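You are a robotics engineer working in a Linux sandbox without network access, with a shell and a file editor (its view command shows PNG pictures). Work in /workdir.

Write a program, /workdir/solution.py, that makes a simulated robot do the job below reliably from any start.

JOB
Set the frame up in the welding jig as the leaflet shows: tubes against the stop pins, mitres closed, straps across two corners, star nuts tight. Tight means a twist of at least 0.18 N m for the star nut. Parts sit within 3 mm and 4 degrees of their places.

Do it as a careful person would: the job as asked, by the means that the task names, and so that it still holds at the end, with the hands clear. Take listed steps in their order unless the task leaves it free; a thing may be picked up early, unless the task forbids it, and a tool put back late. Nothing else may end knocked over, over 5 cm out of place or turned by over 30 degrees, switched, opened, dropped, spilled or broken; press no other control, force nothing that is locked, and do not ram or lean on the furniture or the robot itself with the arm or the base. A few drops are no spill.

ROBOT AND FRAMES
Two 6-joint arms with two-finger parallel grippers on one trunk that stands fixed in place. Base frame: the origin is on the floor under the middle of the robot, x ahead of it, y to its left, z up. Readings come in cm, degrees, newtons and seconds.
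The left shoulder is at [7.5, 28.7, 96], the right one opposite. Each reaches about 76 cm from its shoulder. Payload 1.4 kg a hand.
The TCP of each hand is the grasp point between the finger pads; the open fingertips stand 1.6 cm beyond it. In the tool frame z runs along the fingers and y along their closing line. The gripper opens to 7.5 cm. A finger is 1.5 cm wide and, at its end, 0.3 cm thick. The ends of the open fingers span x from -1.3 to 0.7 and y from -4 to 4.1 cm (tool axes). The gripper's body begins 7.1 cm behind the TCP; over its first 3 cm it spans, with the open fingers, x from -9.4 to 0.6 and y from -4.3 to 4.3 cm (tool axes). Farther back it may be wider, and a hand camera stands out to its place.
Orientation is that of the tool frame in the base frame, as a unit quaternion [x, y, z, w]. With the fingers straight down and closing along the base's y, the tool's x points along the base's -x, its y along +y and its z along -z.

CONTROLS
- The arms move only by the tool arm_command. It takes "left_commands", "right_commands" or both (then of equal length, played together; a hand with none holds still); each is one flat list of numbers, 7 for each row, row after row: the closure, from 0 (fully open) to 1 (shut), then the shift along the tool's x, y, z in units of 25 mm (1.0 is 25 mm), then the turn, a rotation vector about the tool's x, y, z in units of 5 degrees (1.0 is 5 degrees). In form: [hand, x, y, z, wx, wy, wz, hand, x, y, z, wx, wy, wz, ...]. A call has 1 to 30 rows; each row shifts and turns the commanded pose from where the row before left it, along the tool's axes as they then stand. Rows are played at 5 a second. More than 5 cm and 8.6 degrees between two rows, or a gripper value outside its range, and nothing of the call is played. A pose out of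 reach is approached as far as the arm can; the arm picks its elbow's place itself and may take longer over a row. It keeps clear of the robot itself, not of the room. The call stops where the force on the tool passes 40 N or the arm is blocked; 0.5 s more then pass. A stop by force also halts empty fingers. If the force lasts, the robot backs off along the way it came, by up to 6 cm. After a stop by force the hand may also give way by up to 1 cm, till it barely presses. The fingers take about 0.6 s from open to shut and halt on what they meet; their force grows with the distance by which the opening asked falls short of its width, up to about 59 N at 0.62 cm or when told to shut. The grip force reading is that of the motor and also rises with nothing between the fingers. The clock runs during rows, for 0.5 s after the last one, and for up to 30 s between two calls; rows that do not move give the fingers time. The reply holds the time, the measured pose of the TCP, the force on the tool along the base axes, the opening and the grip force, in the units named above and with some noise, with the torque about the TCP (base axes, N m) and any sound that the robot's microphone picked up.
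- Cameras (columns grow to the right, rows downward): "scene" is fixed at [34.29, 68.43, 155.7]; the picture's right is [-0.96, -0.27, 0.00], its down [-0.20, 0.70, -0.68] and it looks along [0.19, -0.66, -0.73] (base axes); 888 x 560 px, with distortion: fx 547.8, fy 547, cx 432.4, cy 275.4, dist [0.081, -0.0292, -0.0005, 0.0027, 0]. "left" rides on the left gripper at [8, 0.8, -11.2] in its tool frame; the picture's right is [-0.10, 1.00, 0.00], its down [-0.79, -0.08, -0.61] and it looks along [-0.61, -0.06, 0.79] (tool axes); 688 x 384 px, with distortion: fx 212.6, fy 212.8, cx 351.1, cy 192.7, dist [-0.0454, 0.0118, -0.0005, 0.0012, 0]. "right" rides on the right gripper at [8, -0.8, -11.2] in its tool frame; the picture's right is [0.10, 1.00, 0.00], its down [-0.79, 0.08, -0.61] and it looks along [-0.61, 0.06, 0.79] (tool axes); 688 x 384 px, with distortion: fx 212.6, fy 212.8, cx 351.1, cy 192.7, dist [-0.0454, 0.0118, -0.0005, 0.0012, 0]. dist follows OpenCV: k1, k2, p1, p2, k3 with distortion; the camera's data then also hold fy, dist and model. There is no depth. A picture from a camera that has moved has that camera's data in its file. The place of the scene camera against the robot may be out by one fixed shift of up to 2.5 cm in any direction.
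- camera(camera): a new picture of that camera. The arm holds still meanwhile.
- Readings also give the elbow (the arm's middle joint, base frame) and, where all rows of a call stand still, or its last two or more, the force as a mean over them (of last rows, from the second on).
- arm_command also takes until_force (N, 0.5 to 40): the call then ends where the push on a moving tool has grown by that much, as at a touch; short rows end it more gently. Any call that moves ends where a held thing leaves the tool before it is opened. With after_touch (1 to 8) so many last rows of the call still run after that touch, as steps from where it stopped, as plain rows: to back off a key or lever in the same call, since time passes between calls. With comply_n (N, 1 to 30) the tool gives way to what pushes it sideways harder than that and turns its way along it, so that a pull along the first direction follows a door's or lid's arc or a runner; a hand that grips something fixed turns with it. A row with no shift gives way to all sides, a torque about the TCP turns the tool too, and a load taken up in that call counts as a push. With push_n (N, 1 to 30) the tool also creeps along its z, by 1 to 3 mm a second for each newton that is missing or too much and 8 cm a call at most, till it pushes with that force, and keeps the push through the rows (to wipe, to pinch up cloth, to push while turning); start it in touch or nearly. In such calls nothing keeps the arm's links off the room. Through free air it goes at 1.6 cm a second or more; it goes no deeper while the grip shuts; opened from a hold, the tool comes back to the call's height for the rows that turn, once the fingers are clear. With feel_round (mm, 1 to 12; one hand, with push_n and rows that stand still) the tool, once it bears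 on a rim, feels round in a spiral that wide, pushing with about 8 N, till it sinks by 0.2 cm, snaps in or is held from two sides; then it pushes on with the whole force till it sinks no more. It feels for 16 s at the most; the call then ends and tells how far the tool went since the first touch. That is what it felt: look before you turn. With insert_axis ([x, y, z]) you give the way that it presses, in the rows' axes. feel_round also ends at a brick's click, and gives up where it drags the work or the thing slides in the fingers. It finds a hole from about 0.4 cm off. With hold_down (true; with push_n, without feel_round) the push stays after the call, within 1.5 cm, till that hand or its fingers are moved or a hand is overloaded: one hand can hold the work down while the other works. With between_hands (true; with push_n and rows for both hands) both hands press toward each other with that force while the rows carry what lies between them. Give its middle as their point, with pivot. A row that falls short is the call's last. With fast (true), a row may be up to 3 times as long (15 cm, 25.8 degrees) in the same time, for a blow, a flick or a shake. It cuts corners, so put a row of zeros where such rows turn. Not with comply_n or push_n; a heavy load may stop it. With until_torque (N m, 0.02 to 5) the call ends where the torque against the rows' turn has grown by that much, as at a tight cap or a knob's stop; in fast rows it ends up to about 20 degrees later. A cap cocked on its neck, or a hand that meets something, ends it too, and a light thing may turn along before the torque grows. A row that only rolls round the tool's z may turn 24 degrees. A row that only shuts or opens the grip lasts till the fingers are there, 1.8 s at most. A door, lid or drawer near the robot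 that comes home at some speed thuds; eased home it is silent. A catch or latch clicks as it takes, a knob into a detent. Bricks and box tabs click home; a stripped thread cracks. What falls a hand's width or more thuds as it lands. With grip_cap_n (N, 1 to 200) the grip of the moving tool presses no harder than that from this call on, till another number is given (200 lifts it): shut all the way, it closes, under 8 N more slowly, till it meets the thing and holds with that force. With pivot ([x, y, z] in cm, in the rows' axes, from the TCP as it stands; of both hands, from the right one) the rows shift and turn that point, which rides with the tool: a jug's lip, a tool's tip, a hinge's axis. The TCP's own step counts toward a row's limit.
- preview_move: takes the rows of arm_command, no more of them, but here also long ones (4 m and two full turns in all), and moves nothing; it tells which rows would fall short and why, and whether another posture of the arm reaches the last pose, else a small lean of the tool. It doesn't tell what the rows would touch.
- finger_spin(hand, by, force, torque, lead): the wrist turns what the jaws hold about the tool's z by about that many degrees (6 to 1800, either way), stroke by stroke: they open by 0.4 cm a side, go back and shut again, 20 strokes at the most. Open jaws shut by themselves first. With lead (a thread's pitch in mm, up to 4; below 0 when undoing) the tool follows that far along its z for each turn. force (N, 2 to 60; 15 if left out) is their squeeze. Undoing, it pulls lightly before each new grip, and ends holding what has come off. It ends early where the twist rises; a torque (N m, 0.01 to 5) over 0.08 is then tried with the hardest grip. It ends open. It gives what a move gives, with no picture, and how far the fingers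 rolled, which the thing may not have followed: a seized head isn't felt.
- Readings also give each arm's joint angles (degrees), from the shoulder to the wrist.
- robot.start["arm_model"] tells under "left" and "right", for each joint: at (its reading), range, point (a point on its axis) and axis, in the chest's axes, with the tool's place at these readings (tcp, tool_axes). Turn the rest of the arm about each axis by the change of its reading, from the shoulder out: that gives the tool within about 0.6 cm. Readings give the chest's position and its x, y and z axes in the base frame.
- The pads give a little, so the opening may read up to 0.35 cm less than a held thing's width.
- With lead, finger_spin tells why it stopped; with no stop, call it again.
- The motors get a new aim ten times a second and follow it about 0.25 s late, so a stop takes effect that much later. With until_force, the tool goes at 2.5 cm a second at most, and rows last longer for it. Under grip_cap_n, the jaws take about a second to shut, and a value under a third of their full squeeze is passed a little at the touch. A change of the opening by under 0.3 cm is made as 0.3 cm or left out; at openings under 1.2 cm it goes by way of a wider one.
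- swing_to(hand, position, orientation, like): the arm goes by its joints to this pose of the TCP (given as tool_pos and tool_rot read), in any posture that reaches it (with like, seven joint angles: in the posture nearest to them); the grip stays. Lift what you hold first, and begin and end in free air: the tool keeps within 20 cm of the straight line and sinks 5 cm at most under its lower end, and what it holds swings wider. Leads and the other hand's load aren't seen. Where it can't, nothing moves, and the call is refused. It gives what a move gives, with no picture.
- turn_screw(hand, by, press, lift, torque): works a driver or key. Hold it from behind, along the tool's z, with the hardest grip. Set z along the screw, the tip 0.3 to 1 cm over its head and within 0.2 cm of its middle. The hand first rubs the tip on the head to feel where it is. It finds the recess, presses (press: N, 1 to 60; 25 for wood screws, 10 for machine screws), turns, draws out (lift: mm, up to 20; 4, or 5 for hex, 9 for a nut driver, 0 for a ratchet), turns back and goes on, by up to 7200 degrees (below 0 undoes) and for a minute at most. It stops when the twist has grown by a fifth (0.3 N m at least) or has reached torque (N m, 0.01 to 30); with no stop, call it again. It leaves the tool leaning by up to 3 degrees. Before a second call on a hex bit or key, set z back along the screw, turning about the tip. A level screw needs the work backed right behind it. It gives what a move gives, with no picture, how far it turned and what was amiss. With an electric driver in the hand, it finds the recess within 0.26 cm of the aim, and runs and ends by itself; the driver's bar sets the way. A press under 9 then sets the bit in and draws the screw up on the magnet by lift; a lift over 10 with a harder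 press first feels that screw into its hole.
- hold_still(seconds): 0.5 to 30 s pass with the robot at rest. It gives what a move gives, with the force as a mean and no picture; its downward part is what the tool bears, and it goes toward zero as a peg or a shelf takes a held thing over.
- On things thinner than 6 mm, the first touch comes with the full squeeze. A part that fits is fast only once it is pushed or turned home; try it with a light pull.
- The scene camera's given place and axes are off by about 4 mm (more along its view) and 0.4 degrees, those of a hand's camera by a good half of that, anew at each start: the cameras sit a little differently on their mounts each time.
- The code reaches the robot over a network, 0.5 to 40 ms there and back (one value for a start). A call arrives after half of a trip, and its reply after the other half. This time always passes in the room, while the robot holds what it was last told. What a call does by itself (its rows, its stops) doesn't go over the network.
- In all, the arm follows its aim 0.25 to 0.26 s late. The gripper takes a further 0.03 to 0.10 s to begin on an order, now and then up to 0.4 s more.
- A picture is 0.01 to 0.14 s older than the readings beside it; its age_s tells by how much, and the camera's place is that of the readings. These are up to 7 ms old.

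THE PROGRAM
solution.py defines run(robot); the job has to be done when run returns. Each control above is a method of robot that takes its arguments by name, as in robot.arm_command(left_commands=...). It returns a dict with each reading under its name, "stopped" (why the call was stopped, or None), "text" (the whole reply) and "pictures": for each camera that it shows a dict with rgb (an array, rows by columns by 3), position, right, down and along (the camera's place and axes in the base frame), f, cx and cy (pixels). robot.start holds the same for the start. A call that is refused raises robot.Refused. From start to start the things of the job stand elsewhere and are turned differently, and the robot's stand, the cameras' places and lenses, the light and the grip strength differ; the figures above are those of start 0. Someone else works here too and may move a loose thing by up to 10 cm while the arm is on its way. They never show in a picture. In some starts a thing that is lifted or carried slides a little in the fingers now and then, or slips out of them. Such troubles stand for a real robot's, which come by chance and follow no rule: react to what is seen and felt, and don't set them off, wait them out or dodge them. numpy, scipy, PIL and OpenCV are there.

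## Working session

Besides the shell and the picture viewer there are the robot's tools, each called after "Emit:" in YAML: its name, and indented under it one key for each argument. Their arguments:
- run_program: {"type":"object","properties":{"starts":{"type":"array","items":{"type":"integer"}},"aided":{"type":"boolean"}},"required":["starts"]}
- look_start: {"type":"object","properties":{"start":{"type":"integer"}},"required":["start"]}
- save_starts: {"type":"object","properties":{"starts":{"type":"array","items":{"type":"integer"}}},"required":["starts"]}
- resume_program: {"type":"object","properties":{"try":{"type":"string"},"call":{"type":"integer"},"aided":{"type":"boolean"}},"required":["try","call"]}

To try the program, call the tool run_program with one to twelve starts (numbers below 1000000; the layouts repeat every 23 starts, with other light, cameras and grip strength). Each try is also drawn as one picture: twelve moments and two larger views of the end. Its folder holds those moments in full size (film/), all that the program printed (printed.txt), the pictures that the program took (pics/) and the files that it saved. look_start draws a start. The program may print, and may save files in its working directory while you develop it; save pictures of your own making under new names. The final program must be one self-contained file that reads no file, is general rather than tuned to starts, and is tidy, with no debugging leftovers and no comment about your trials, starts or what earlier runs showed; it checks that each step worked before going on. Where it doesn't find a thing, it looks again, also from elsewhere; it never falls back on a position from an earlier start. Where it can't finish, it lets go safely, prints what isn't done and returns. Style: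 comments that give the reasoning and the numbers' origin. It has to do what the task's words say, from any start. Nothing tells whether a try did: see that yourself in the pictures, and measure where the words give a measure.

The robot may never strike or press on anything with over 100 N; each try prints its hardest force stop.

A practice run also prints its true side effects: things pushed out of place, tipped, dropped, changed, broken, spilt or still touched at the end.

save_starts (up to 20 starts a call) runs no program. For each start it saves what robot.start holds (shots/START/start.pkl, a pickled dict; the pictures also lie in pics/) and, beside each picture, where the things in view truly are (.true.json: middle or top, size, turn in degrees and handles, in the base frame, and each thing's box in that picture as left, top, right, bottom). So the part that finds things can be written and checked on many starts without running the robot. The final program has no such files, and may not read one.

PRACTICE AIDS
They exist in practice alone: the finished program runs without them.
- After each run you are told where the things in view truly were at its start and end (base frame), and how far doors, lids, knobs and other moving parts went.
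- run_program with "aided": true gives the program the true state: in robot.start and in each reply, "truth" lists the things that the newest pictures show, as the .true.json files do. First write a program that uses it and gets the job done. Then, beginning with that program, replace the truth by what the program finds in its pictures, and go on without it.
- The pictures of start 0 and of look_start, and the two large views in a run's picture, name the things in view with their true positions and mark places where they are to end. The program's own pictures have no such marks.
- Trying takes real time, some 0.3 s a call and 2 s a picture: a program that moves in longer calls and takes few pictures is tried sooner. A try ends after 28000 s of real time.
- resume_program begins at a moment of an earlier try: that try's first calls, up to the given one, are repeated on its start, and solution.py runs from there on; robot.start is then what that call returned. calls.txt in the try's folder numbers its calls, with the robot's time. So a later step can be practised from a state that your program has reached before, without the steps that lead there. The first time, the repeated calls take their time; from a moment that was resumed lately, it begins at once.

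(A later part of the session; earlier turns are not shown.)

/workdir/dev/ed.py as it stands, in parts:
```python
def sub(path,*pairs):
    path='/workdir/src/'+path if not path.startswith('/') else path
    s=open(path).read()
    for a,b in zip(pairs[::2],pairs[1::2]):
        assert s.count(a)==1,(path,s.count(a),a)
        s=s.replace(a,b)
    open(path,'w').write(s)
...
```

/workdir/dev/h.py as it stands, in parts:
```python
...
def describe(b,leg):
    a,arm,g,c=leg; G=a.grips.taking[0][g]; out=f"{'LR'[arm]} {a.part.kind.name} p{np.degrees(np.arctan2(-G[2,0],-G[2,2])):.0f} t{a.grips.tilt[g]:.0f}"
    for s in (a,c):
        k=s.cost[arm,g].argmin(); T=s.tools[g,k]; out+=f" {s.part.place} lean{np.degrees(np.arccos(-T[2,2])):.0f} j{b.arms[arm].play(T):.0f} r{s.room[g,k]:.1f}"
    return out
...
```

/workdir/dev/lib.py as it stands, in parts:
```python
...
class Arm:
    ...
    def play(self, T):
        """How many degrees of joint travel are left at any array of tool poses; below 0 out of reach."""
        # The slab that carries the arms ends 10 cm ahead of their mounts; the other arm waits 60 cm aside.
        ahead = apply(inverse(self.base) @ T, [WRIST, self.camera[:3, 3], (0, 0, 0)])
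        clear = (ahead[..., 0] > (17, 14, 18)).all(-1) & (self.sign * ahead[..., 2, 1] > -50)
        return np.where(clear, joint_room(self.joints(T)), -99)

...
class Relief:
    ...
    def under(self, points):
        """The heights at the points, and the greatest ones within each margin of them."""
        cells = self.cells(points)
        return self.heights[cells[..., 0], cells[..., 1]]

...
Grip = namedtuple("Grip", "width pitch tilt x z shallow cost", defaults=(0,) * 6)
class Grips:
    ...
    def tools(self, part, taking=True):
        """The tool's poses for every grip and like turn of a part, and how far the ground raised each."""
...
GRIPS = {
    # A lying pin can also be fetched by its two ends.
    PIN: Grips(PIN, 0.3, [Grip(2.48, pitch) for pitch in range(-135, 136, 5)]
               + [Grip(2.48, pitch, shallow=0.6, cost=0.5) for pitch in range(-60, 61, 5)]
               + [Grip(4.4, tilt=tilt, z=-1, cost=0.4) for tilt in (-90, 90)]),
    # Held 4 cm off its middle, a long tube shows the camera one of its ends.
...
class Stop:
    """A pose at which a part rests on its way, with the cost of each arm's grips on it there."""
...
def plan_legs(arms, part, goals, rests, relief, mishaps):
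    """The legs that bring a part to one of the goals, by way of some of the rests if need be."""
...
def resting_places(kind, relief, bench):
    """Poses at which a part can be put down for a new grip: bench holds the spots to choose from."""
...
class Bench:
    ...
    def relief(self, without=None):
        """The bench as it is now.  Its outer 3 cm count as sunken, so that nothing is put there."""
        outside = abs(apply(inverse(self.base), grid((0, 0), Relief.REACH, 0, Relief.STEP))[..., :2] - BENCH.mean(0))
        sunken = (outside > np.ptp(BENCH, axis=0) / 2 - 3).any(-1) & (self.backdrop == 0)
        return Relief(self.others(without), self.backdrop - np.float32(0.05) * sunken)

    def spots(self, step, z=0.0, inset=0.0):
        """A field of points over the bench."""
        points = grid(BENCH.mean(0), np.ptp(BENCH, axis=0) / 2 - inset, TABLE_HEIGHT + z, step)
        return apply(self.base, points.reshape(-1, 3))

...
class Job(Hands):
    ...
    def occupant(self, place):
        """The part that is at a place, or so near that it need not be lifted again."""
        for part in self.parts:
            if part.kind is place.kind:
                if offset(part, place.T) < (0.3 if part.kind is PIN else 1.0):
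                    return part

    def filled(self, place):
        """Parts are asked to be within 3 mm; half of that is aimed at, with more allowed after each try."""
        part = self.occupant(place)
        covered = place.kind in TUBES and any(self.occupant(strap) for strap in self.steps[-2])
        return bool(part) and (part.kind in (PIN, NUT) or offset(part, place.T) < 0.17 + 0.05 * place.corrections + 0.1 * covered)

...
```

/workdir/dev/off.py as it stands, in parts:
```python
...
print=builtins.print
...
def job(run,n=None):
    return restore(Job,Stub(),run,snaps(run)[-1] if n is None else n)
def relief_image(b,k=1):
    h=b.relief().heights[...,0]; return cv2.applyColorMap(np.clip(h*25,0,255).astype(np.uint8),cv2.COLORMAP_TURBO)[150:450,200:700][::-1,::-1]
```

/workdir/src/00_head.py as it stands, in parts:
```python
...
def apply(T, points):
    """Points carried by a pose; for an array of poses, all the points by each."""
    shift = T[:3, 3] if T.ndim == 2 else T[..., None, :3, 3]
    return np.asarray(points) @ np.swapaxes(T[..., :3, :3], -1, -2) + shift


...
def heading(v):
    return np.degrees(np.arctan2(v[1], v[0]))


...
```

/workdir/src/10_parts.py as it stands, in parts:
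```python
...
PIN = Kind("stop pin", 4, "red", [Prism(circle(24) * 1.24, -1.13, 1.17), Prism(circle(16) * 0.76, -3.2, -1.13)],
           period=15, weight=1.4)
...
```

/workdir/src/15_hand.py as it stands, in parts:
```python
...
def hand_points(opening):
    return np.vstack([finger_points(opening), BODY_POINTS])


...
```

```bash
cd /workdir; cat src/70_job.py src/90_run.py; cat dev/build.sh dev/h.py dev/j.py dev/res.sh dev/off.py dev/q1.py dev/k4.py; ls runs/037_start7
```

```text
# ---------------------------------------------------------------- the job

class Place:
    """Where a part belongs.

    A part with a depth is joined to a hole or stud so high over its pose.  A tube comes down
    aside of its pose, clear of the pins and of the tubes before it, and then slides home.
    """

    def __init__(self, name, kind, T, depth=None, aside=(0, 0, 0)):
        self.name, self.kind, self.T, self.depth, self.aside = name, kind, T, depth, np.array(aside)
        self.corrections, self.tight = 0, False

    def guesses(self):
        """The poses, with their priors, from which a part that is here will be found."""
        if self.kind is not NUT:
            return [(self.T, RESTING)]
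        return [(flat(*self.T[:2, 3], z, yaw), ON_STUD) for z in np.linspace(NUT_SEATED, NUT_STARTED, 3) for yaw in (0, 20, 40)]


# A nut slips 9 mm down its stud before the thread takes, and is then six turns off the strap.
NUT_SEATED, NUT_STARTED, THREAD_PITCH = PLATE_TOP + 4.02, PLATE_TOP + 4.78, 0.125
TWIST = 0.35            # N m; as the stop comes late the nut gets about 0.6, well over the 0.18 asked
PATIENCE = 14           # troubles after which the job is given up
STROKE = 170            # degrees that fit into one call


def leaflet_steps():
    """The places to fill, step by step.  The tubes are 2 cm square and the pins' heads 2.5 cm thick."""
    tube, strap = PLATE_TOP + 1, PLATE_TOP + 2.5
    return [
        [Place(f"stop pin at ({x}, {y})", PIN, flat(x, y, PLATE_TOP + 1.2), 2.0)
         for x, y in ((2.5, 12.5), (-2.5, 12.5), (-7.5, 7.5), (-7.5, -7.5))],
        [Place("left tube", SHORT, flat(0, 10.25, tube), aside=(0, -0.3, 0))],
        [Place("near tube", LONG, flat(-5.25, 0, tube, 90), aside=(0.25, -0.6, 0))],
        [Place("far tube", LONG, flat(5.25, 0, tube, -90), aside=(0.2, -0.3, 0))],
        [Place("right tube", SHORT, flat(0, -10.25, tube, 180), aside=(0, -0.35, 0))],
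        [Place(f"{side} strap", STRAP, flat(*stud, strap, 45), 2.7) for side, stud in zip(("left", "right"), STUDS)],
        [Place(f"{side} star nut", NUT, flat(*stud, NUT_STARTED), 0.95) for side, stud in zip(("left", "right"), STUDS)],
    ]


class Job(Hands):
    """Works through the leaflet's steps, always going by what was last seen."""

    def __init__(self, robot):
        super().__init__(robot)
        self.steps = leaflet_steps()
        self.places = sum(self.steps, [])
        self.likely = [(place.kind, *guess) for place in self.places for guess in place.guesses()]
        self.checked = None             # the kind of part before which the jig was last looked over
        self.troubles = 0
        self.attempt, self.mishaps = None, []       # the arm and the tool's pose being gone for, and those that failed

    def occupant(self, place):
        """The part that is at a place, or so near that it need not be lifted again."""
        for part in self.parts:
            if part.kind is place.kind:
                if offset(part, place.T) < (0.3 if part.kind is PIN else 1.0):
                    return part

    def filled(self, place):
        """Parts are asked to be within 3 mm; half of that is aimed at, with more allowed after each try."""
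        part = self.occupant(place)
        covered = place.kind in TUBES and any(self.occupant(strap) for strap in self.steps[-2])
        return bool(part) and (part.kind in (PIN, NUT) or offset(part, place.T) < 0.17 + 0.05 * place.corrections + 0.1 * covered)

    # ---- placing

    def plan(self, places):
        """The first leg of the cheapest way to fill one of the places, and the place if that leg ends there."""
        kind, best = places[0].kind, (np.inf, None, None)
        taken = [self.occupant(place) for place in self.places]
        if any(self.occupant(place) for place in places):
            places = [place for place in places if self.occupant(place)][:1]
            parts = [self.occupant(places[0])]
        else:
            parts = [part for part in self.parts if part.kind is kind and part not in taken]
        for part in parts:
            relief = self.relief(part)
            cost, legs = plan_legs(self.arms, part, [place.T for place in places],
                                   lambda: resting_places(kind, relief, self.spots(6, 0, 7)), relief, self.mishaps)
            cost -= 3 * over_plate(part.place)      # there it may be in the way of another
            if legs and cost < best[0]:
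                best = cost, legs[0], next((place for place in places if place.T is legs[0][3].part.T), None)
        if best[1] is None:
            raise Trouble(f"no way was found to bring a {kind.name} to its place")
        return best[1:]

    def carry(self, leg, place):
        """Takes a part from one stop to the next, which is a place in the jig or only a rest."""
        start, which, grip, end = leg
        arm, like = self.arms[which], end.cost[which, grip].argmin()
        lies_near = place and self.occupant(place) is start.part
        self.attempt = arm, start.tools[grip, start.cost[which, grip].argmin()]
        self.grasp(arm, start, grip)
        goals = end.part.T @ end.grips.alike
        goal = goals[np.argmax(((end.tools[grip, like] @ arm.load.T)[:3, :3] * goals[:, :3, :3]).sum((1, 2)))]
        aside = place.aside if place else 0
        if lies_near:
            place.corrections += 1
        else:
            self.lift(arm)
            self.attempt = arm, end.tools[grip, like]
            self.bring(arm, goal, aside)
            depth = place.depth if place else 2.0 * (arm.load.kind is PIN and in_plate(goal))
            self.enter(arm, goal, depth) if depth else self.lower(arm, goal, aside)
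        if place and place.kind not in (PIN, NUT):
            self.slide_home(arm, goal)
        self.release(arm, goal, end.opening(grip, like))
        self.attempt = None

    # ---- tightening

    def longest_stroke(self, nut):
        """An arm, and the tool's poses 5 degrees apart for its longest clockwise stroke on the seated nut.

        Where upright fingers are out of reach, leaning ones go round the stud's axis.
        """
        grips, relief = GRIPS[NUT], self.relief(nut)
        T = grips.tools(Part(NUT, flat(*nut.place[:2], NUT_SEATED)))[0]
        T = np.tile(T[:, ::-1], (1, 2, 1, 1))
        step, strokes = 720 / T.shape[1], []
        roomy = np.array([relief.room(apply(row, hand_points(NUT_WIDTH + 1.8))) > 0.3 for row in T])
        for arm in self.arms:
            good = roomy & (arm.play(T) > 3) & (arm.play(shifted(T, HOVER * UP)) > 1)
            joined = good[:, 1:] & good[:, :-1] & (abs(np.diff(arm.joints(T), axis=1)).max(-1) < 2.5 * step)
            for poses, row in zip(T, joined):
                for run, in ndimage.find_objects(ndimage.label(row)[0]):
                    spare = max(run.stop - run.start - int(STROKE / step), 0)
                    first, last = run.start + spare // 2, run.stop - (spare + 1) // 2
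                    lean = np.degrees(np.arccos(-poses[0, 2, 2]))
                    strokes.append(((last - first) * step - lean + spare / 10, arm, poses[first], (last - first) * step))
        if not strokes:
            raise Trouble("no hand can turn the nut")
        return max(strokes, key=lambda stroke: stroke[0])[1:]

    def nut_height(self, arm, nut, place):
        """Measures how far a nut on its stud still is over the strap."""
        view = self.look(arm)
        seen = max((fit_part([view], Part(NUT, T), self.others(nut), prior) for T, prior in place.guesses()),
                   key=lambda part: part.share)
        print("   nut", seen.place, round(seen.place[2] - NUT_SEATED, 2), round(seen.share, 2))  #DBG
        if seen.share < STILL_THERE:
            self.forget(nut)
            raise Trouble("the nut is not on its stud")
        nut.T = seen.T
        return seen.place[2] - NUT_SEATED

    def tighten(self, place):
        """Runs a nut down stroke by stroke till it resists."""
        nut = self.occupant(place)
        axis = pose(p=(*place.T[:2, 3], 0))
        nut.T[:2, 3] = axis[:2, 3]
        arm, start, arc = self.longest_stroke(nut)
        print("   stroke", arm.side, arc, np.degrees(np.arccos(-start[2, 2])))  #DBG
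        opening = NUT_WIDTH + 1.8

        def hand(turned, height):
            return shifted(axis @ pose(turn(2, -turned)) @ inverse(axis) @ start, np.multiply.outer(height, UP))

        self.travel(arm, arm.joints(hand(0, HOVER)), opening)
        height = self.nut_height(arm, nut, place)
        arm.settle(hand(0, HOVER), 0.2)
        arm.glide(hand(0, height), 5)
        ahead, back = arc * eased(int(arc / 6.4) + 1), arc * (1 - eased(int(arc / 6.4) + 1))
        for _ in range(int(9 * 360 / arc)):
            arm.settle(hand(0, height), 0.25, tries=2)
            arm.grip(0)
            if abs(arm.opening - NUT_WIDTH) > 0.45:
                raise Trouble("the fingers do not close on the nut")
            height = max(height - THREAD_PITCH * arc / 360, 0)
            try:
                # The aim sinks 2 mm more than the thread does, which presses lightly for it to take.
                arm.follow(arm.joints(hand(ahead, height - 0.2)), free=False, until_torque=TWIST)
                turned = arc
            except Stopped as stop:
                turned = wrap(heading(start[:3, 1]) - heading(arm.tool()[:3, 1]))
                print("   ", stop, turned, height)  #DBG
                if self.resists(arm, hand, turned):
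                    self.let_go(arm, opening)
                    place.tight = self.nut_height(arm, nut, place) < 0.25
                    if not place.tight:
                        raise Trouble("the nut resists before it is down on the strap")
                    return
            print("   turned", gap(hand(turned, height), arm.tool()), np.array(arm.reply[arm.side + "_ft_torque"]))  #DBG
            arm.grip(opening)
            arm.follow(arm.joints(hand(back[back < turned + 1], height)))
        raise Trouble("the nut does not get tight")

    def resists(self, arm, hand, turned):
        """Whether the gripped nut stands a steady twist, as the motors' torque shows it."""
        height = arm.tool()[2, 3] - hand(turned, 0)[2, 3]
        for ahead in range(3, 16, 2):
            arm.send([arm.joints(hand(turned + ahead, height))] * 4)
            twist = arm.reply[arm.side + "_ft_torque"][2]
            print("   resists", ahead, twist, gap(hand(turned, height), arm.tool()))  #DBG
            if twist > 0.45:
                return True
        return False

    # ---- the whole

    def check_jig(self):
        """Measures all that is in the jig once more, from three sides."""
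        self.review(self.look_over(np.array([place.T[:3, 3] for place in self.places]), 3, 10))

    def advance(self):
        """Does the next thing that is to be done; says whether there was one."""
        for step in self.steps:
            if places := [place for place in step if not self.filled(place)]:
                kind = places[0].kind
                if kind in (STRAP, NUT) and self.checked is not kind:
                    self.checked = kind
                    self.check_jig()
                elif kind in self.missing():
                    self.search(np.zeros(3))
                    if kind in self.missing():
                        raise Trouble(f"a {kind.name} was not found")
                else:
                    self.carry(*self.plan(places))
                return True
        for place in self.steps[-1]:
            if not place.tight:
                self.tighten(place)
                return True
        return False

    def recover(self):
        """Gets the hand empty and clear, then looks what has become of the things near it."""
        if self.busy:
            place = self.busy.tool()[:3, 3]
            self.empty_hand()
            self.search(place)

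    def work(self):
        self.survey()
        upset = False
        for _ in range(80):             # an untroubled job takes 16 to 25 rounds
            try:
                if upset:
                    self.recover()
                    upset = False
                if not self.advance():
                    break
            except Trouble as trouble:
                print("Trouble:", trouble)
                upset, self.troubles = True, self.troubles + 1
                self.mishaps, self.attempt = self.mishaps + [self.attempt] * bool(self.attempt), None
                if self.troubles > PATIENCE:
                    break
        self.withdraw()

    def withdraw(self):
        """Leaves the bench with empty hands."""
        for step in (self.empty_hand, self.park):
            try:
                step()
            except Trouble as trouble:
                print("Trouble:", trouble)

    def left_undone(self):
        return [place.name for place in self.places if not self.filled(place) or place.kind is NUT and not place.tight]


def run(robot):
    job = Job(robot)
    job.work()
    undone = job.left_undone()
    print("Not done: " + ", ".join(undone) if undone else "The frame is set up and both nuts are tight.")
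#!/bin/bash
# build.sh [main-file]: library + spy + given main (or the real one)
cd /workdir
if [ -n "$1" ]; then cat src/[0-8]*.py dev/spy.py "$@" > solution.py; else cat src/*.py > solution.py; fi
cat src/[0-8]*.py > dev/lib.py
python3 -m py_compile solution.py
PIN_GOALS=[flat(x,y,PLATE_TOP+1.2) for x,y in ((2.5,12.5),(-2.5,12.5),(-7.5,7.5),(-7.5,-7.5))]
def state(a,goal,tag):
    r=a.reply; P=a.tool()@a.load.T; tip=apply(P,(0,0,a.load.kind.bottom))-apply(goal,(0,0,a.load.kind.bottom))
    print(f'   [{a.robot.n}]',tag,'tip',tip,'rot',gap(goal,P)[3:],'F',np.array(r[a.side+'_contact_force']),'M',np.array(r[a.side+'_ft_torque']),'open',a.opening,r['stopped'] or '')
def describe(b,leg):
    a,arm,g,c=leg; G=a.grips.taking[0][g]; out=f"{'LR'[arm]} {a.part.kind.name} p{np.degrees(np.arctan2(-G[2,0],-G[2,2])):.0f} t{a.grips.tilt[g]:.0f}"
    for s in (a,c):
        k=s.cost[arm,g].argmin(); T=s.tools[g,k]; out+=f" {s.part.place} lean{np.degrees(np.arccos(-T[2,2])):.0f} j{b.arms[arm].play(T):.0f} r{s.room[g,k]:.1f}"
    return out
def truth(a,name):
    print('   truth',[(t['centre'],t['yaw'],t['tilt']) for t in a.robot.truth if name in t['name'] and 'holder' not in t['name']])

def quick(b,sides):
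    global CHAT
    CHAT=False; views=[]
    for a in b.arms: a.swing(b.waiting(a))
    for a in b.arms: views+=b.find_jig(a)
    for a in b.arms:
        if a.side in sides:
            pts=b.spots(3,1.5,2); pts=pts[(a.sign*pts[:,1]>10)&(abs(pts[:,1])<52)]; had=np.zeros(len(pts))
            views+=[b.look_at(a,pts,had,5) for _ in range(3)]
    b.find_leaflet(views); b.pick_out(views,(5,0),(27,58))
def best_leg(b,kind,goals,done=()):
    best=(np.inf,)
    for p in b.parts:
        if p.kind is kind and p not in done:
            rel=b.relief(p); c,legs=plan_legs(b.arms,p,goals,lambda:resting_places(kind,rel,b.spots(6,0,5)),rel)
            if c<best[0]: best=(c,legs)
    print('LEG',round(best[0],2),len(best[1]),describe(b,best[1][0])); return best[1]
def raw(a,rows,**opt):
    t=a.reply['clock']; r=a.note(a.robot.arm_command(**{a.side+'_commands':list(map(float,np.ravel(rows)))},**opt)); a.aim=None
    print('   raw',opt.keys(),round(r['clock']-t,1),'s:',' / '.join(l for l in r['text'].split('\n') if not l.startswith(('left_','right_','clock','chest','truth')))[:400])
    return r
CHAT=False
def plate_in_base(b):
    p=(b.arms[0].mount@inverse(nudged(b.arms[0].base,b.arms[0].errors[MOUNT])))[:3,3]
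    return np.array([41+5*round((p[0]-41)/5),0.5+5*round((p[1]-0.5)/5),74])
_TN={'stop pin':'red stop pin','long tube':'long mitred tube','short tube':'short mitred tube','strap':'corner strap','star nut':'star nut','pin holder':'stop pin holder'}
def true_of(b,p,tr):
    c=[t for t in tr if t['name']==_TN[p.kind.name]]
    if not c: return ''
    o=plate_in_base(b); t=min(c,key=lambda t:norm(t['centre']-o-p.place)); mid=apply(p.T,(0,0,-1.0 if p.kind is PIN else 0))
    return f"true-belief {t['centre']-o-mid} tilt {t['tilt']} vs {np.degrees(np.arccos(np.clip(p.T[2,2],-1,1))):.0f}"+(f" yaw {wrap(t['yaw']-heading(p.T[:3,0]),180):.1f}" if p.kind not in(PIN,NUT) else '')
def wrapm(cls,name,before=None,after=None):
    f=getattr(cls,name)
    def g(self,*a,**k):
        if before: before(self,*a,**k)
        r=f(self,*a,**k)
        if after: after(self,*a,**k)
        return r
    setattr(cls,name,g)
def clock(b): return f"[{b.arms[0].robot.n} {b.arms[0].robot.clock:.0f}s cpu{time.process_time():.0f}]"
wrapm(Job,'carry',lambda b,leg,place:print('LEG',clock(b),describe(b,leg),place and place.name))
wrapm(Job,'advance',snap)
wrapm(Job,'recover',lambda b:(print('RECOVER',clock(b)),snap(b)))
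wrapm(Job,'tighten',lambda b,p:print('TIGHTEN',clock(b)))
wrapm(Job,'pick_out',None,lambda b,*a:print('   picked out; missing',[k.name for k in b.missing()],clock(b)))
wrapm(Job,'survey',None,lambda b:print('   parts',[(p.kind.name[:6],p.place.round(0).tolist(),round(float(p.fit),2)) for p in b.parts]))
wrapm(Job,'inspect',None,lambda b,a:a.robot.truth and print('      ',true_of(b,Part(a.load.kind,a.tool()@a.load.T),a.robot.truth)))
def finish(b):
    say('END',clock(b),'troubles',b.troubles,'undone',len(b.left_undone()),b.left_undone()[:2])
PATIENCE=7
def run(robot):
    b=Job(Spy(robot))
    try: b.work(); finish(b)
    finally: dump()
#!/bin/bash
# res.sh RUN CALL [recover]
cd /workdir; echo "RUN,CALL,RECOVER='$1',$2,${3:-0}" > /tmp/rc.py; dev/build.sh dev/h.py dev/j.py /tmp/rc.py dev/jr.py
from show import *
import glob,os
class Stub:
    Refused=Exception
    def __init__(s,start=None): s.start=start
os.chdir('/tmp'); exec(open('/workdir/dev/spy.py').read()); os.chdir('/workdir/dev'); exec(open('/workdir/dev/h.py').read())
print=builtins.print
def snaps(run): return sorted(int(f.split('snap')[1][:-4]) for f in glob.glob(f'/workdir/runs/{run}/snap*.pkl'))
def job(run,n=None):
    return restore(Job,Stub(),run,snaps(run)[-1] if n is None else n)
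def relief_image(b,k=1):
    h=b.relief().heights[...,0]; return cv2.applyColorMap(np.clip(h*25,0,255).astype(np.uint8),cv2.COLORMAP_TURBO)[150:450,200:700][::-1,::-1]
from off import *
ims=[]
for run in ('036_start26','036_start30','036_start35','036_start27'):
    b=job(run); ims.append(relief_image(b))
    for p in b.parts:
        if p.kind is PIN and p not in [b.occupant(x) for x in b.places]:
            s=Stop(b.arms,p,[],True); n=np.isfinite(s.cost).sum((1,2)); s.measure(b.relief(p))
            ok=(s.cost<1e5); print(run,p.place,p.T[:3,2],'reachable',n,'with room',ok.sum((1,2)),s.cost.min())
tile(ims,2)
import time
for run in ('036_start26','036_start30','036_start35'):
    b=job(run); t=time.time()
    leg,place=b.plan([x for x in b.steps[0] if not b.filled(x)]); print(describe(b,leg),place and place.name,round(time.time()-t,1))
from show import *
import sys,time
for run,last in (('035_start2',39),('035_start17',38),('035_start0',38),('035_start1',38),('035_start6',41),('035_start8',38)):
    V=loadlog(run,lambda n:n<=last); b=Bench.__new__(Bench); b.parts=[]; t=time.time()
    b.pick_out(V,(5,0),(27,58)); print(run,round(time.time()-t),[k.name for k in b.missing()],[(p.kind.name[:2],round(p.place[2],1),round(p.fit,2),round(np.degrees(np.arccos(min(p.T[2,2],1))))) for p in b.parts if p.kind in (PIN,LONG)])
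calls.txt
dbg.txt
film
film.png
pics
printed.txt
solution.py
```

```bash
cd /workdir/dev; sed -i 's/b.parts=\[\]; t=/b.parts=[]; b.likely=[]; b.dropped=set(); t=/' k4.py; cat spy.py show.py jr.py s6.py s7.py; time python3 k4.py 2>&1 | grep -v found
```

```text
import pickle,time
np.set_printoptions(suppress=True,precision=2,linewidth=200)
LOG=[]; TRUTH={}
import builtins
_dbg=open('dbg.txt','w',buffering=1)
def say(*a): builtins.print(*a); builtins.print(*a,file=_dbg)
def print(*a):
    builtins.print(*a,file=_dbg)
    if a and str(a[0]).startswith(('Trouble','SLID')): builtins.print(' '.join(map(str,a)).replace('Trouble: ','! ')[:110])
class Spy:
    def __init__(s,robot): s.r=robot; s.start=robot.start; s.Refused=robot.Refused; s.n=0; s.truth=[]; s.clock=0; s.reply=None
    def __getattr__(s,k):
        f=getattr(s.r,k)
        def g(**kw):
            s.n+=1; r=f(**kw); s.reply=r; s.clock=r.get('clock',s.clock)
            if k=='camera':
                s.last=r['pictures'][kw['camera']]; s.truth=r.get('truth',[])
            return r
        return g
_look=Bench.look
def _spy_look(self,arm):
    pre=arm.tool(); q0=arm.q; v=_look(self,arm); r=arm.robot
    if CHAT: print(f'  [{r.n}] look {arm.side} holes {getattr(v,"holes",0)} corr',gap(pre,arm.tool()),'sd',np.sqrt(np.diag(v.doubt_at(arm.tool()[:3,3]))))
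    pic=dict(r.last); pic['rgb']=cv2.imencode('.png',pic['rgb'])[1] if KEEP else None
    LOG.append(dict(n=r.n,side=arm.side,pic=pic,T=v.T,lens=arm.lens(),opening=arm.opening,truth=r.truth,holes=getattr(v,'holes',0),
        parts=[(p.kind.name,p.T) for p in self.parts],load=arm.load and (arm.load.kind.name,arm.load.T),wood=arm.wood,doubt=v.doubt,q=arm.q))
    v.n=r.n
    return v
Bench.look=_spy_look; KEEP=True
MOVES=[]
def dump(): pickle.dump(LOG,open('log.pkl','wb')); pickle.dump(MOVES,open('moves.pkl','wb'))
CHAT=True
_follow=Arm.follow
def _spy_follow(self,path,*a,**k):
    q0=self.q; r=_follow(self,path,*a,**k); miss=self.q-path[-1]
    MOVES.append(dict(side=self.side,n=self.robot.n,q0=q0,path=np.array(path),q=self.q,free=k.get('free',True),load=self.load and (self.load.kind.name,self.load.T),
        F=self.reply[self.side+'_contact_force'],M=self.reply[self.side+'_ft_torque'],aim=backward(self.aim)))
    if CHAT and abs(miss).max()>0.6: print(f'  [{self.robot.n}] miss',miss,'rows',len(path),'peak',abs(np.diff(np.r_[[q0],path],axis=0)).max(0).round(1))
    return r
Arm.follow=_spy_follow
_KINDS={k.name:k for k in (PIN,LONG,SHORT,STRAP,NUT,HOLDER)}
def plain(o):
    if isinstance(o,Part): return ('Part',{k:(v.name if isinstance(v,Kind) else v) for k,v in o.__dict__.items() if not isinstance(v,(Part,Stop))})
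    return o
def unplain(o):
    if isinstance(o,tuple) and o[0]=='Part':
        p=Part(_KINDS[o[1]['kind']],o[1]['T']); p.__dict__.update({k:v for k,v in o[1].items() if k!='kind'}); return p
    return o
def snap(b):
    n=b.arms[0].robot.n
    d=dict(arms=[{k:plain(v) for k,v in a.__dict__.items() if k not in('robot','field','reply')} for a in b.arms],parts=[plain(p) for p in b.parts],
           backdrop=b.backdrop.astype(np.float16),busy=b.busy and b.arms.index(b.busy),n=n,extra={k:v for k,v in b.__dict__.items() if k in('troubles','base')},likely=[(k.name,T) for k,T,p in b.likely if p is RESTING],dropped=[k.name for k in b.dropped],places=[(p.corrections,p.tight) for p in getattr(b,'places',[])],checked=getattr(b,'checked',None) and b.checked.name)
    pickle.dump(d,open(f'snap{n}.pkl','wb'))
def restore(cls,robot,run,n):
    d=pickle.load(open(f'/workdir/runs/{run}/snap{n}.pkl','rb')); r=Spy(robot); now=robot.start
    r.start=pickle.load(open(f'/workdir/shots/{int(run.split("start")[1])%23}/start.pkl','rb')); b=cls(r); r.n=n
    for a,s in zip(b.arms,d['arms']): a.__dict__.update({k:unplain(v) for k,v in s.items()}); a.reply=now
    b.parts=[unplain(p) for p in d['parts']]; b.backdrop=d['backdrop'].astype(np.float32); b.busy=None if d['busy'] is None else b.arms[d['busy']]
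    b.__dict__.update(d['extra'])
    for p,(c,t) in zip(getattr(b,'places',[]),d.get('places',[])): p.corrections,p.tight=c,t
    b.likely+=[(_KINDS[k],T,RESTING) for k,T in d.get('likely',[])[10:]]; b.dropped={_KINDS[k] for k in d.get('dropped',[])}
    b.checked=_KINDS.get(d.get('checked')); return b
from lib import *
import pickle
np.set_printoptions(suppress=True,precision=2,linewidth=200)
def canvas(rgb,k): return cv2.resize(np.clip(rgb,0,255).astype(np.uint8)[...,::-1],None,fx=k,fy=k,interpolation=cv2.INTER_CUBIC)
def dots(im,uv,k,col=(0,255,0),r=1):
    for u,v in uv.reshape(-1,2):
        if abs(u)<2000 and abs(v)<2000: cv2.circle(im,(int(((u+.5)*k-.5)*16),int(((v+.5)*k-.5)*16)),int(r*16),col,-1,cv2.LINE_AA,4)
def tile(ims,n,path='/tmp/a.png'):
    ims=list(ims)
    while len(ims)%n: ims.append(ims[0]*0)
    cv2.imwrite(path,np.vstack([np.hstack(ims[i:i+n]) for i in range(0,len(ims),n)]))
def mkview(e):
    v=View(e['pic']); v.T=e['T']; v.paint(v.free,hand_solids(e['opening']),e['lens'],2); v.tool=v.T@inverse(e['lens']); v.doubt=e.get('doubt',np.eye(6)*.01); return v
KINDS={k.name:k for k in (PIN,LONG,SHORT,STRAP,NUT,HOLDER)}
def loadlog(run,keep=lambda n:True):
    import glob
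    out=[]
    for e in pickle.load(open(sorted(glob.glob(f'/workdir/runs/{run}*/log.pkl'),key=len)[0],'rb')):
        if not keep(e['n']): continue
        e['pic']['rgb']=cv2.imdecode(e['pic']['rgb'],1)
        v=mkview(e); v.tints=tint_maps(v,e['wood']); v.e=e; v.n=e['n']; v.parts=[Part(KINDS[k],T) for k,T in e['parts']]
        v.load=e['load'] and Part(KINDS[e['load'][0]],v.tool@e['load'][1]); out.append(v)
    return out
def overlay(v,parts=(),k=1,holes=True):
    im=canvas(v.rgb,k)
    if holes: dots(im,v.project(HOLES),k,(0,255,0),1)
    for p in parts:
        cam=inverse(p.T)@v.T
        pts=np.concatenate([pr.edges(cam[:3,3]) for pr in p.kind.prisms] if p.kind is PIN else [p.kind.prisms[0].rim,p.kind.circles],1)[0]
        dots(im,v.project(pts,cam),k,(255,255,0),.5+.25*k)
    cv2.putText(im,f"{v.n} h{v.e['holes']}",(5,20),0,.6,(0,0,255),2)
    return im
def run(robot):
    b=restore(Job,robot,RUN,CALL); b.arms[0].robot.reply=robot.start; b.survey=(b.recover if RECOVER else lambda:None)
    try: b.work(); finish(b)
    finally: dump()
from show import *
import sys
if len(sys.argv)==4: keep=lambda n:int(sys.argv[2])<=n<=int(sys.argv[3])
else: keep=lambda n,ns=[int(x) for x in sys.argv[2].split(',')]:n in ns
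L=loadlog(sys.argv[1],keep); print([v.n for v in L])
tile([overlay(v,v.parts+([v.load] if v.load else []),1,False) for v in L[:8]],2)
from show import *
import sys
# s7.py run:n[:x0,y0] ...  zoomed crops
ims=[]
for a in sys.argv[1:]:
    run,n,*c=a.split(':'); v=loadlog(run,lambda k:k==int(n))[0]; x,y=eval(c[0]) if c else (230,0)
    im=overlay(v,v.parts+([v.load] if v.load else []),2,False)[2*y:2*y+440,2*x:2*x+460].copy(); cv2.putText(im,a,(5,20),0,.55,(0,0,255),2); ims.append(im)
tile(ims,3)
035_start2 20 [] [('lo', np.float64(1.0), np.float64(0.95), 0), ('lo', np.float64(1.0), np.float64(0.93), 0), ('st', np.float64(3.2), np.float64(0.75), 0), ('st', np.float64(3.2), np.float64(0.8), 0), ('st', np.float64(3.2), np.float64(0.7), 0), ('st', np.float64(1.2), np.float64(0.62), 90)]
035_start17 18 [] [('lo', np.float64(1.0), np.float64(0.94), 0), ('lo', np.float64(1.0), np.float64(0.92), 0), ('st', np.float64(3.2), np.float64(0.7), 0), ('st', np.float64(3.2), np.float64(0.71), 0), ('st', np.float64(3.2), np.float64(0.78), 0), ('st', np.float64(3.2), np.float64(0.64), 0)]
035_start0 22 [] [('lo', np.float64(1.0), np.float64(0.88), 0), ('lo', np.float64(1.0), np.float64(0.85), 0), ('st', np.float64(3.7), np.float64(0.8), 0), ('st', np.float64(3.7), np.float64(0.83), 0), ('st', np.float64(3.7), np.float64(0.75), 0), ('st', np.float64(3.2), np.float64(0.73), 0)]
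035_start1 21 [] [('lo', np.float64(1.0), np.float64(0.9), 0), ('lo', np.float64(1.0), np.float64(0.9), 0), ('st', np.float64(3.7), np.float64(0.81), 0), ('st', np.float64(3.7), np.float64(0.79), 0), ('st', np.float64(3.2), np.float64(0.78), 0), ('st', np.float64(1.2), np.float64(0.68), 90)]
035_start6 20 [] [('lo', np.float64(1.0), np.float64(0.92), 0), ('lo', np.float64(1.0), np.float64(0.88), 0), ('st', np.float64(3.2), np.float64(0.78), 0), ('st', np.float64(3.2), np.float64(0.66), 0), ('st', np.float64(1.2), np.float64(0.59), 90), ('st', np.float64(1.2), np.float64(0.51), 90)]
035_start8 21 [] [('lo', np.float64(1.0), np.float64(0.94), 0), ('lo', np.float64(1.0), np.float64(0.92), 0), ('st', np.float64(3.2), np.float64(0.79), 0), ('st', np.float64(3.2), np.float64(0.78), 0), ('st', np.float64(1.2), np.float64(0.71), 90), ('st', np.float64(1.2), np.float64(0.57), 90)]
real	2m5.662s
user	2m4.712s
sys	0m2.983s
```

```bash
cd /workdir/dev; cat > q2.py <<'E'
from off import *
b=job('036_start30')
im=relief_image(b); cv2.imwrite('/tmp/a.png',cv2.resize(im,None,fx=2,fy=2,interpolation=cv2.INTER_NEAREST))
for p in b.parts: print(p.kind.name,p.place,p.T[:3,2],round(heading(p.T[:3,0])))
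print([a.base[:3,3] for a in b.arms])
for p in b.parts:
    if p.kind is PIN and p not in [b.occupant(x) for x in b.places] and p.T[2,2]>.9:
        s=Stop(b.arms,p,[],True); rel=b.relief(p)
        for a,g,k in np.argwhere(np.isfinite(s.cost)):
            T=s.tools[g,k]; P=apply(T,hand_points(3.08)); h=rel.under(P)[:,0]; w=(P[:,2]-h).argmin()
            print('LR'[a],g,k,'lean',round(np.degrees(np.arccos(-T[2,2]))),'toward',round(heading(T[:3,2])),'play',round(float(b.arms[a].play(T)),1),'worst',hand_points(3.08)[w],P[w],h[w])
E
python3 q2.py
```

```text
pin holder [  7.46 -28.77   1.19] [ 0. -0.  1.] 90
long tube [12.29 27.73  1.  ] [-0. -0.  1.] 111
long tube [ 1.75 32.36  1.  ] [-0. -0.  1.] 90
short tube [-15.24  22.98   1.  ] [-0. -0.  1.] -153
short tube [-10.57  36.99   1.  ] [-0. -0.  1.] 57
strap [  0.23 -18.7    0.5 ] [ 0. -0.  1.] 90
strap [ -7.13 -20.48   0.5 ] [ 0. -0.  1.] 58
star nut [ -5.61 -36.79   1.05] [-0. -0.  1.] 12
star nut [ -7.36 -43.67   1.05] [ 0. -0.  1.] 40
stop pin [ 19.54 -24.53   3.18] [-0.01 -0.01  1.  ] 122
stop pin [-7.54 -7.49  3.8 ] [-0. -0.  1.] 105
stop pin [ 2.55 12.49  3.79] [ 0. -0.  1.] 105
stop pin [-0.6   8.54  3.8 ] [ 0.39 -0.92  0.  ] -68
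[array([-42.52,   8.6 ,  22.  ]), array([-45.21, -48.5 ,  22.  ])]
R 38 17 lean 55 toward 17 play 3.9 worst [  9.98  -2.6  -10.81] [  5.55 -31.39   1.64] 2.397334
R 38 18 lean 56 toward 32 play 3.3 worst [ 10.77  -2.6  -11.84] [  6.7  -35.46   1.56] 2.397334
R 39 16 lean 60 toward 2 play 5.0 worst [ 9.18 -2.6  -9.78] [  5.74 -27.48   0.49] 2.397334
R 39 17 lean 60 toward 17 play 8.2 worst [ 10.77  -2.6  -11.84] [  4.51 -31.69   0.11] 2.397334
R 39 18 lean 61 toward 32 play 7.5 worst [ 10.77  -2.6  -11.84] [  6.88 -35.34   0.09] 2.397334
R 39 19 lean 61 toward 47 play 3.2 worst [ 10.77  -2.6  -11.84] [ 10.12 -38.25   0.09] 2.397334
R 40 16 lean 65 toward 2 play 8.5 worst [  9.98  -2.6  -10.81] [  4.77 -27.5   -1.02] 2.397334
R 40 17 lean 65 toward 17 play 11.7 worst [ 10.77  -2.6  -11.84] [  4.83 -31.59  -1.34] 2.397334
R 40 18 lean 66 toward 32 play 11.1 worst [ 10.77  -2.6  -11.84] [  7.17 -35.16  -1.36] 2.397334
R 40 19 lean 66 toward 47 play 6.6 worst [ 10.77  -1.3  -11.84] [  9.41 -37.11  -1.36] 2.397334
R 78 17 lean 55 toward 17 play 4.0 worst [  9.98  -2.6  -10.81] [  5.55 -31.39   2.24] 2.397334
R 78 18 lean 56 toward 32 play 3.4 worst [ 10.77  -2.6  -11.84] [  6.7  -35.46   2.16] 2.397334
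R 79 16 lean 60 toward 2 play 5.1 worst [ 9.18 -2.6  -9.78] [  5.74 -27.48   1.09] 2.397334
R 79 17 lean 60 toward 17 play 8.3 worst [ 10.77  -2.6  -11.84] [  4.51 -31.69   0.71] 2.397334
R 79 18 lean 61 toward 32 play 7.6 worst [ 10.77  -2.6  -11.84] [  6.88 -35.34   0.69] 2.397334
R 79 19 lean 61 toward 47 play 3.3 worst [ 10.77  -2.6  -11.84] [ 10.12 -38.25   0.69] 2.397334
```

View /tmp/a.png

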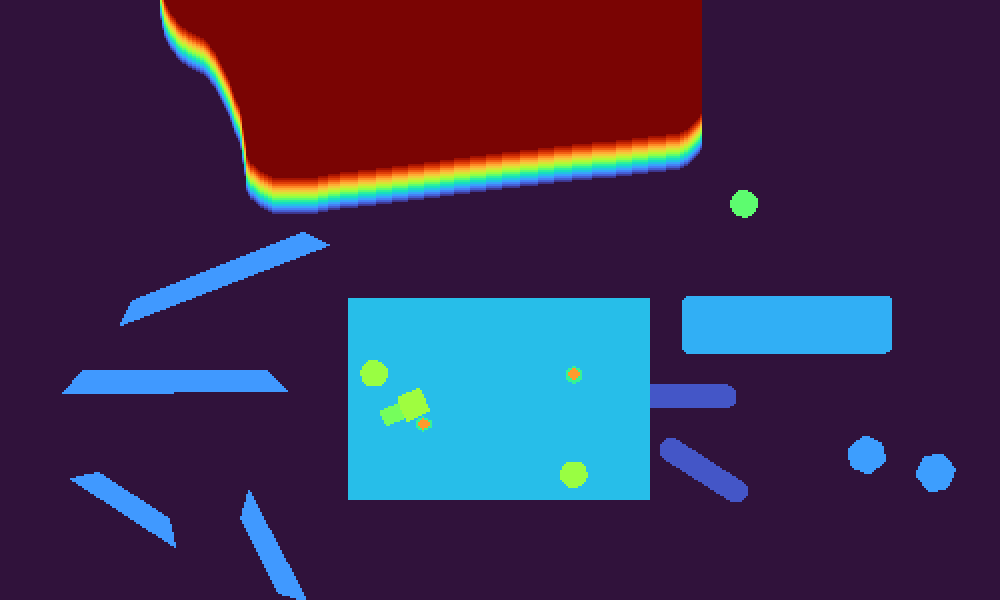

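```bash
cd /workdir/dev; cat ed.py; python3 - <<'E'
from ed import *
sub('40_plan',"""               + [Grip(4.4, tilt""","""               + [Grip(2.48, pitch, z=1.1, cost=0.9) for pitch in np.arange(45, 66, 2.5)]
               + [Grip(4.4, tilt""")
sub('40_plan',"    # A lying pin can also be fetched by its two ends.","    # A far pin is held at the top of its head, which lifts the camera; a lying one may be held by its ends.")
E
cd ..; dev/build.sh dev/h.py dev/j.py; cd dev; cat > q2.py <<'E'
from off import *
b=job('036_start30')
for p in b.parts:
    if p.kind is PIN and p not in [b.occupant(x) for x in b.places]:
        rel=b.relief(p); goals=[x.T for x in b.steps[0] if not b.filled(x)]
        c,legs=plan_legs(b.arms,p,goals,lambda:resting_places(PIN,rel,b.spots(6,0,7)),rel,[])
        print(c); [print('  ',describe(b,l)) for l in legs]
E
python3 q2.py
```

```text
def sub(path,*pairs):
    path='/workdir/src/'+path if not path.startswith('/') else path
    s=open(path).read()
    for a,b in zip(pairs[::2],pairs[1::2]):
        assert s.count(a)==1,(path,s.count(a),a)
        s=s.replace(a,b)
    open(path,'w').write(s)
def between(path,first,last,new):
    """replace from the start of text first up to (not including) text last"""
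    path='/workdir/src/'+path
    s=open(path).read(); assert s.count(first)==1,(s.count(first),first); i=s.index(first); j=s.index(last,i+1) if last else len(s)
    open(path,'w').write(s[:i]+new+s[j:])
1000003.0837377084
3.000004306227927
   L stop pin p0 t-90 [-0.6   8.54  3.8 ] lean0 j10 r1.0 [-18.79 -28.94   1.24] lean0 j15 r2.2
   L stop pin p-45 t0 [-18.79 -28.94   1.24] lean45 j55 r2.2 [-2.5 12.5  3.8] lean45 j25 r1.0Traceback (most recent call last):
  File "<stdin>", line 2, in <module>
  File "/workdir/dev/ed.py", line 3, in sub
    s=open(path).read()
      ~~~~^^^^^^
FileNotFoundError: [Errno 2] No such file or directory: '/workdir/src/40_plan'
```

```bash
cd /workdir/dev; python3 - <<'E'
from ed import *
sub('40_plan.py',"""               + [Grip(4.4, tilt""","""               + [Grip(2.48, pitch, z=1.1, cost=0.9) for pitch in np.arange(45, 66, 2.5)]
               + [Grip(4.4, tilt""")
sub('40_plan.py',"    # A lying pin can also be fetched by its two ends.","    # A far pin is held at the top of its head, which lifts the camera; a lying one may be held by its ends.")
E
cd ..; dev/build.sh dev/h.py dev/j.py; cd dev; python3 q2.py
```

```text
4.111376576272379
   R stop pin p55 t0 [ 19.54 -24.53   3.18] lean55 j4 r2.2 [ -7.5  -12.5    3.76] lean55 j36 r1.4
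   L stop pin p0 t0 [ -7.5  -12.5    3.76] lean0 j13 r1.4 [-7.5  7.5  3.8] lean0 j28 r1.4
3.000004306227927
   L stop pin p0 t-90 [-0.6   8.54  3.8 ] lean0 j10 r1.0 [-18.79 -28.94   1.24] lean0 j15 r2.2
   L stop pin p-45 t0 [-18.79 -28.94   1.24] lean45 j55 r2.2 [-2.5 12.5  3.8] lean45 j25 r1.0
```

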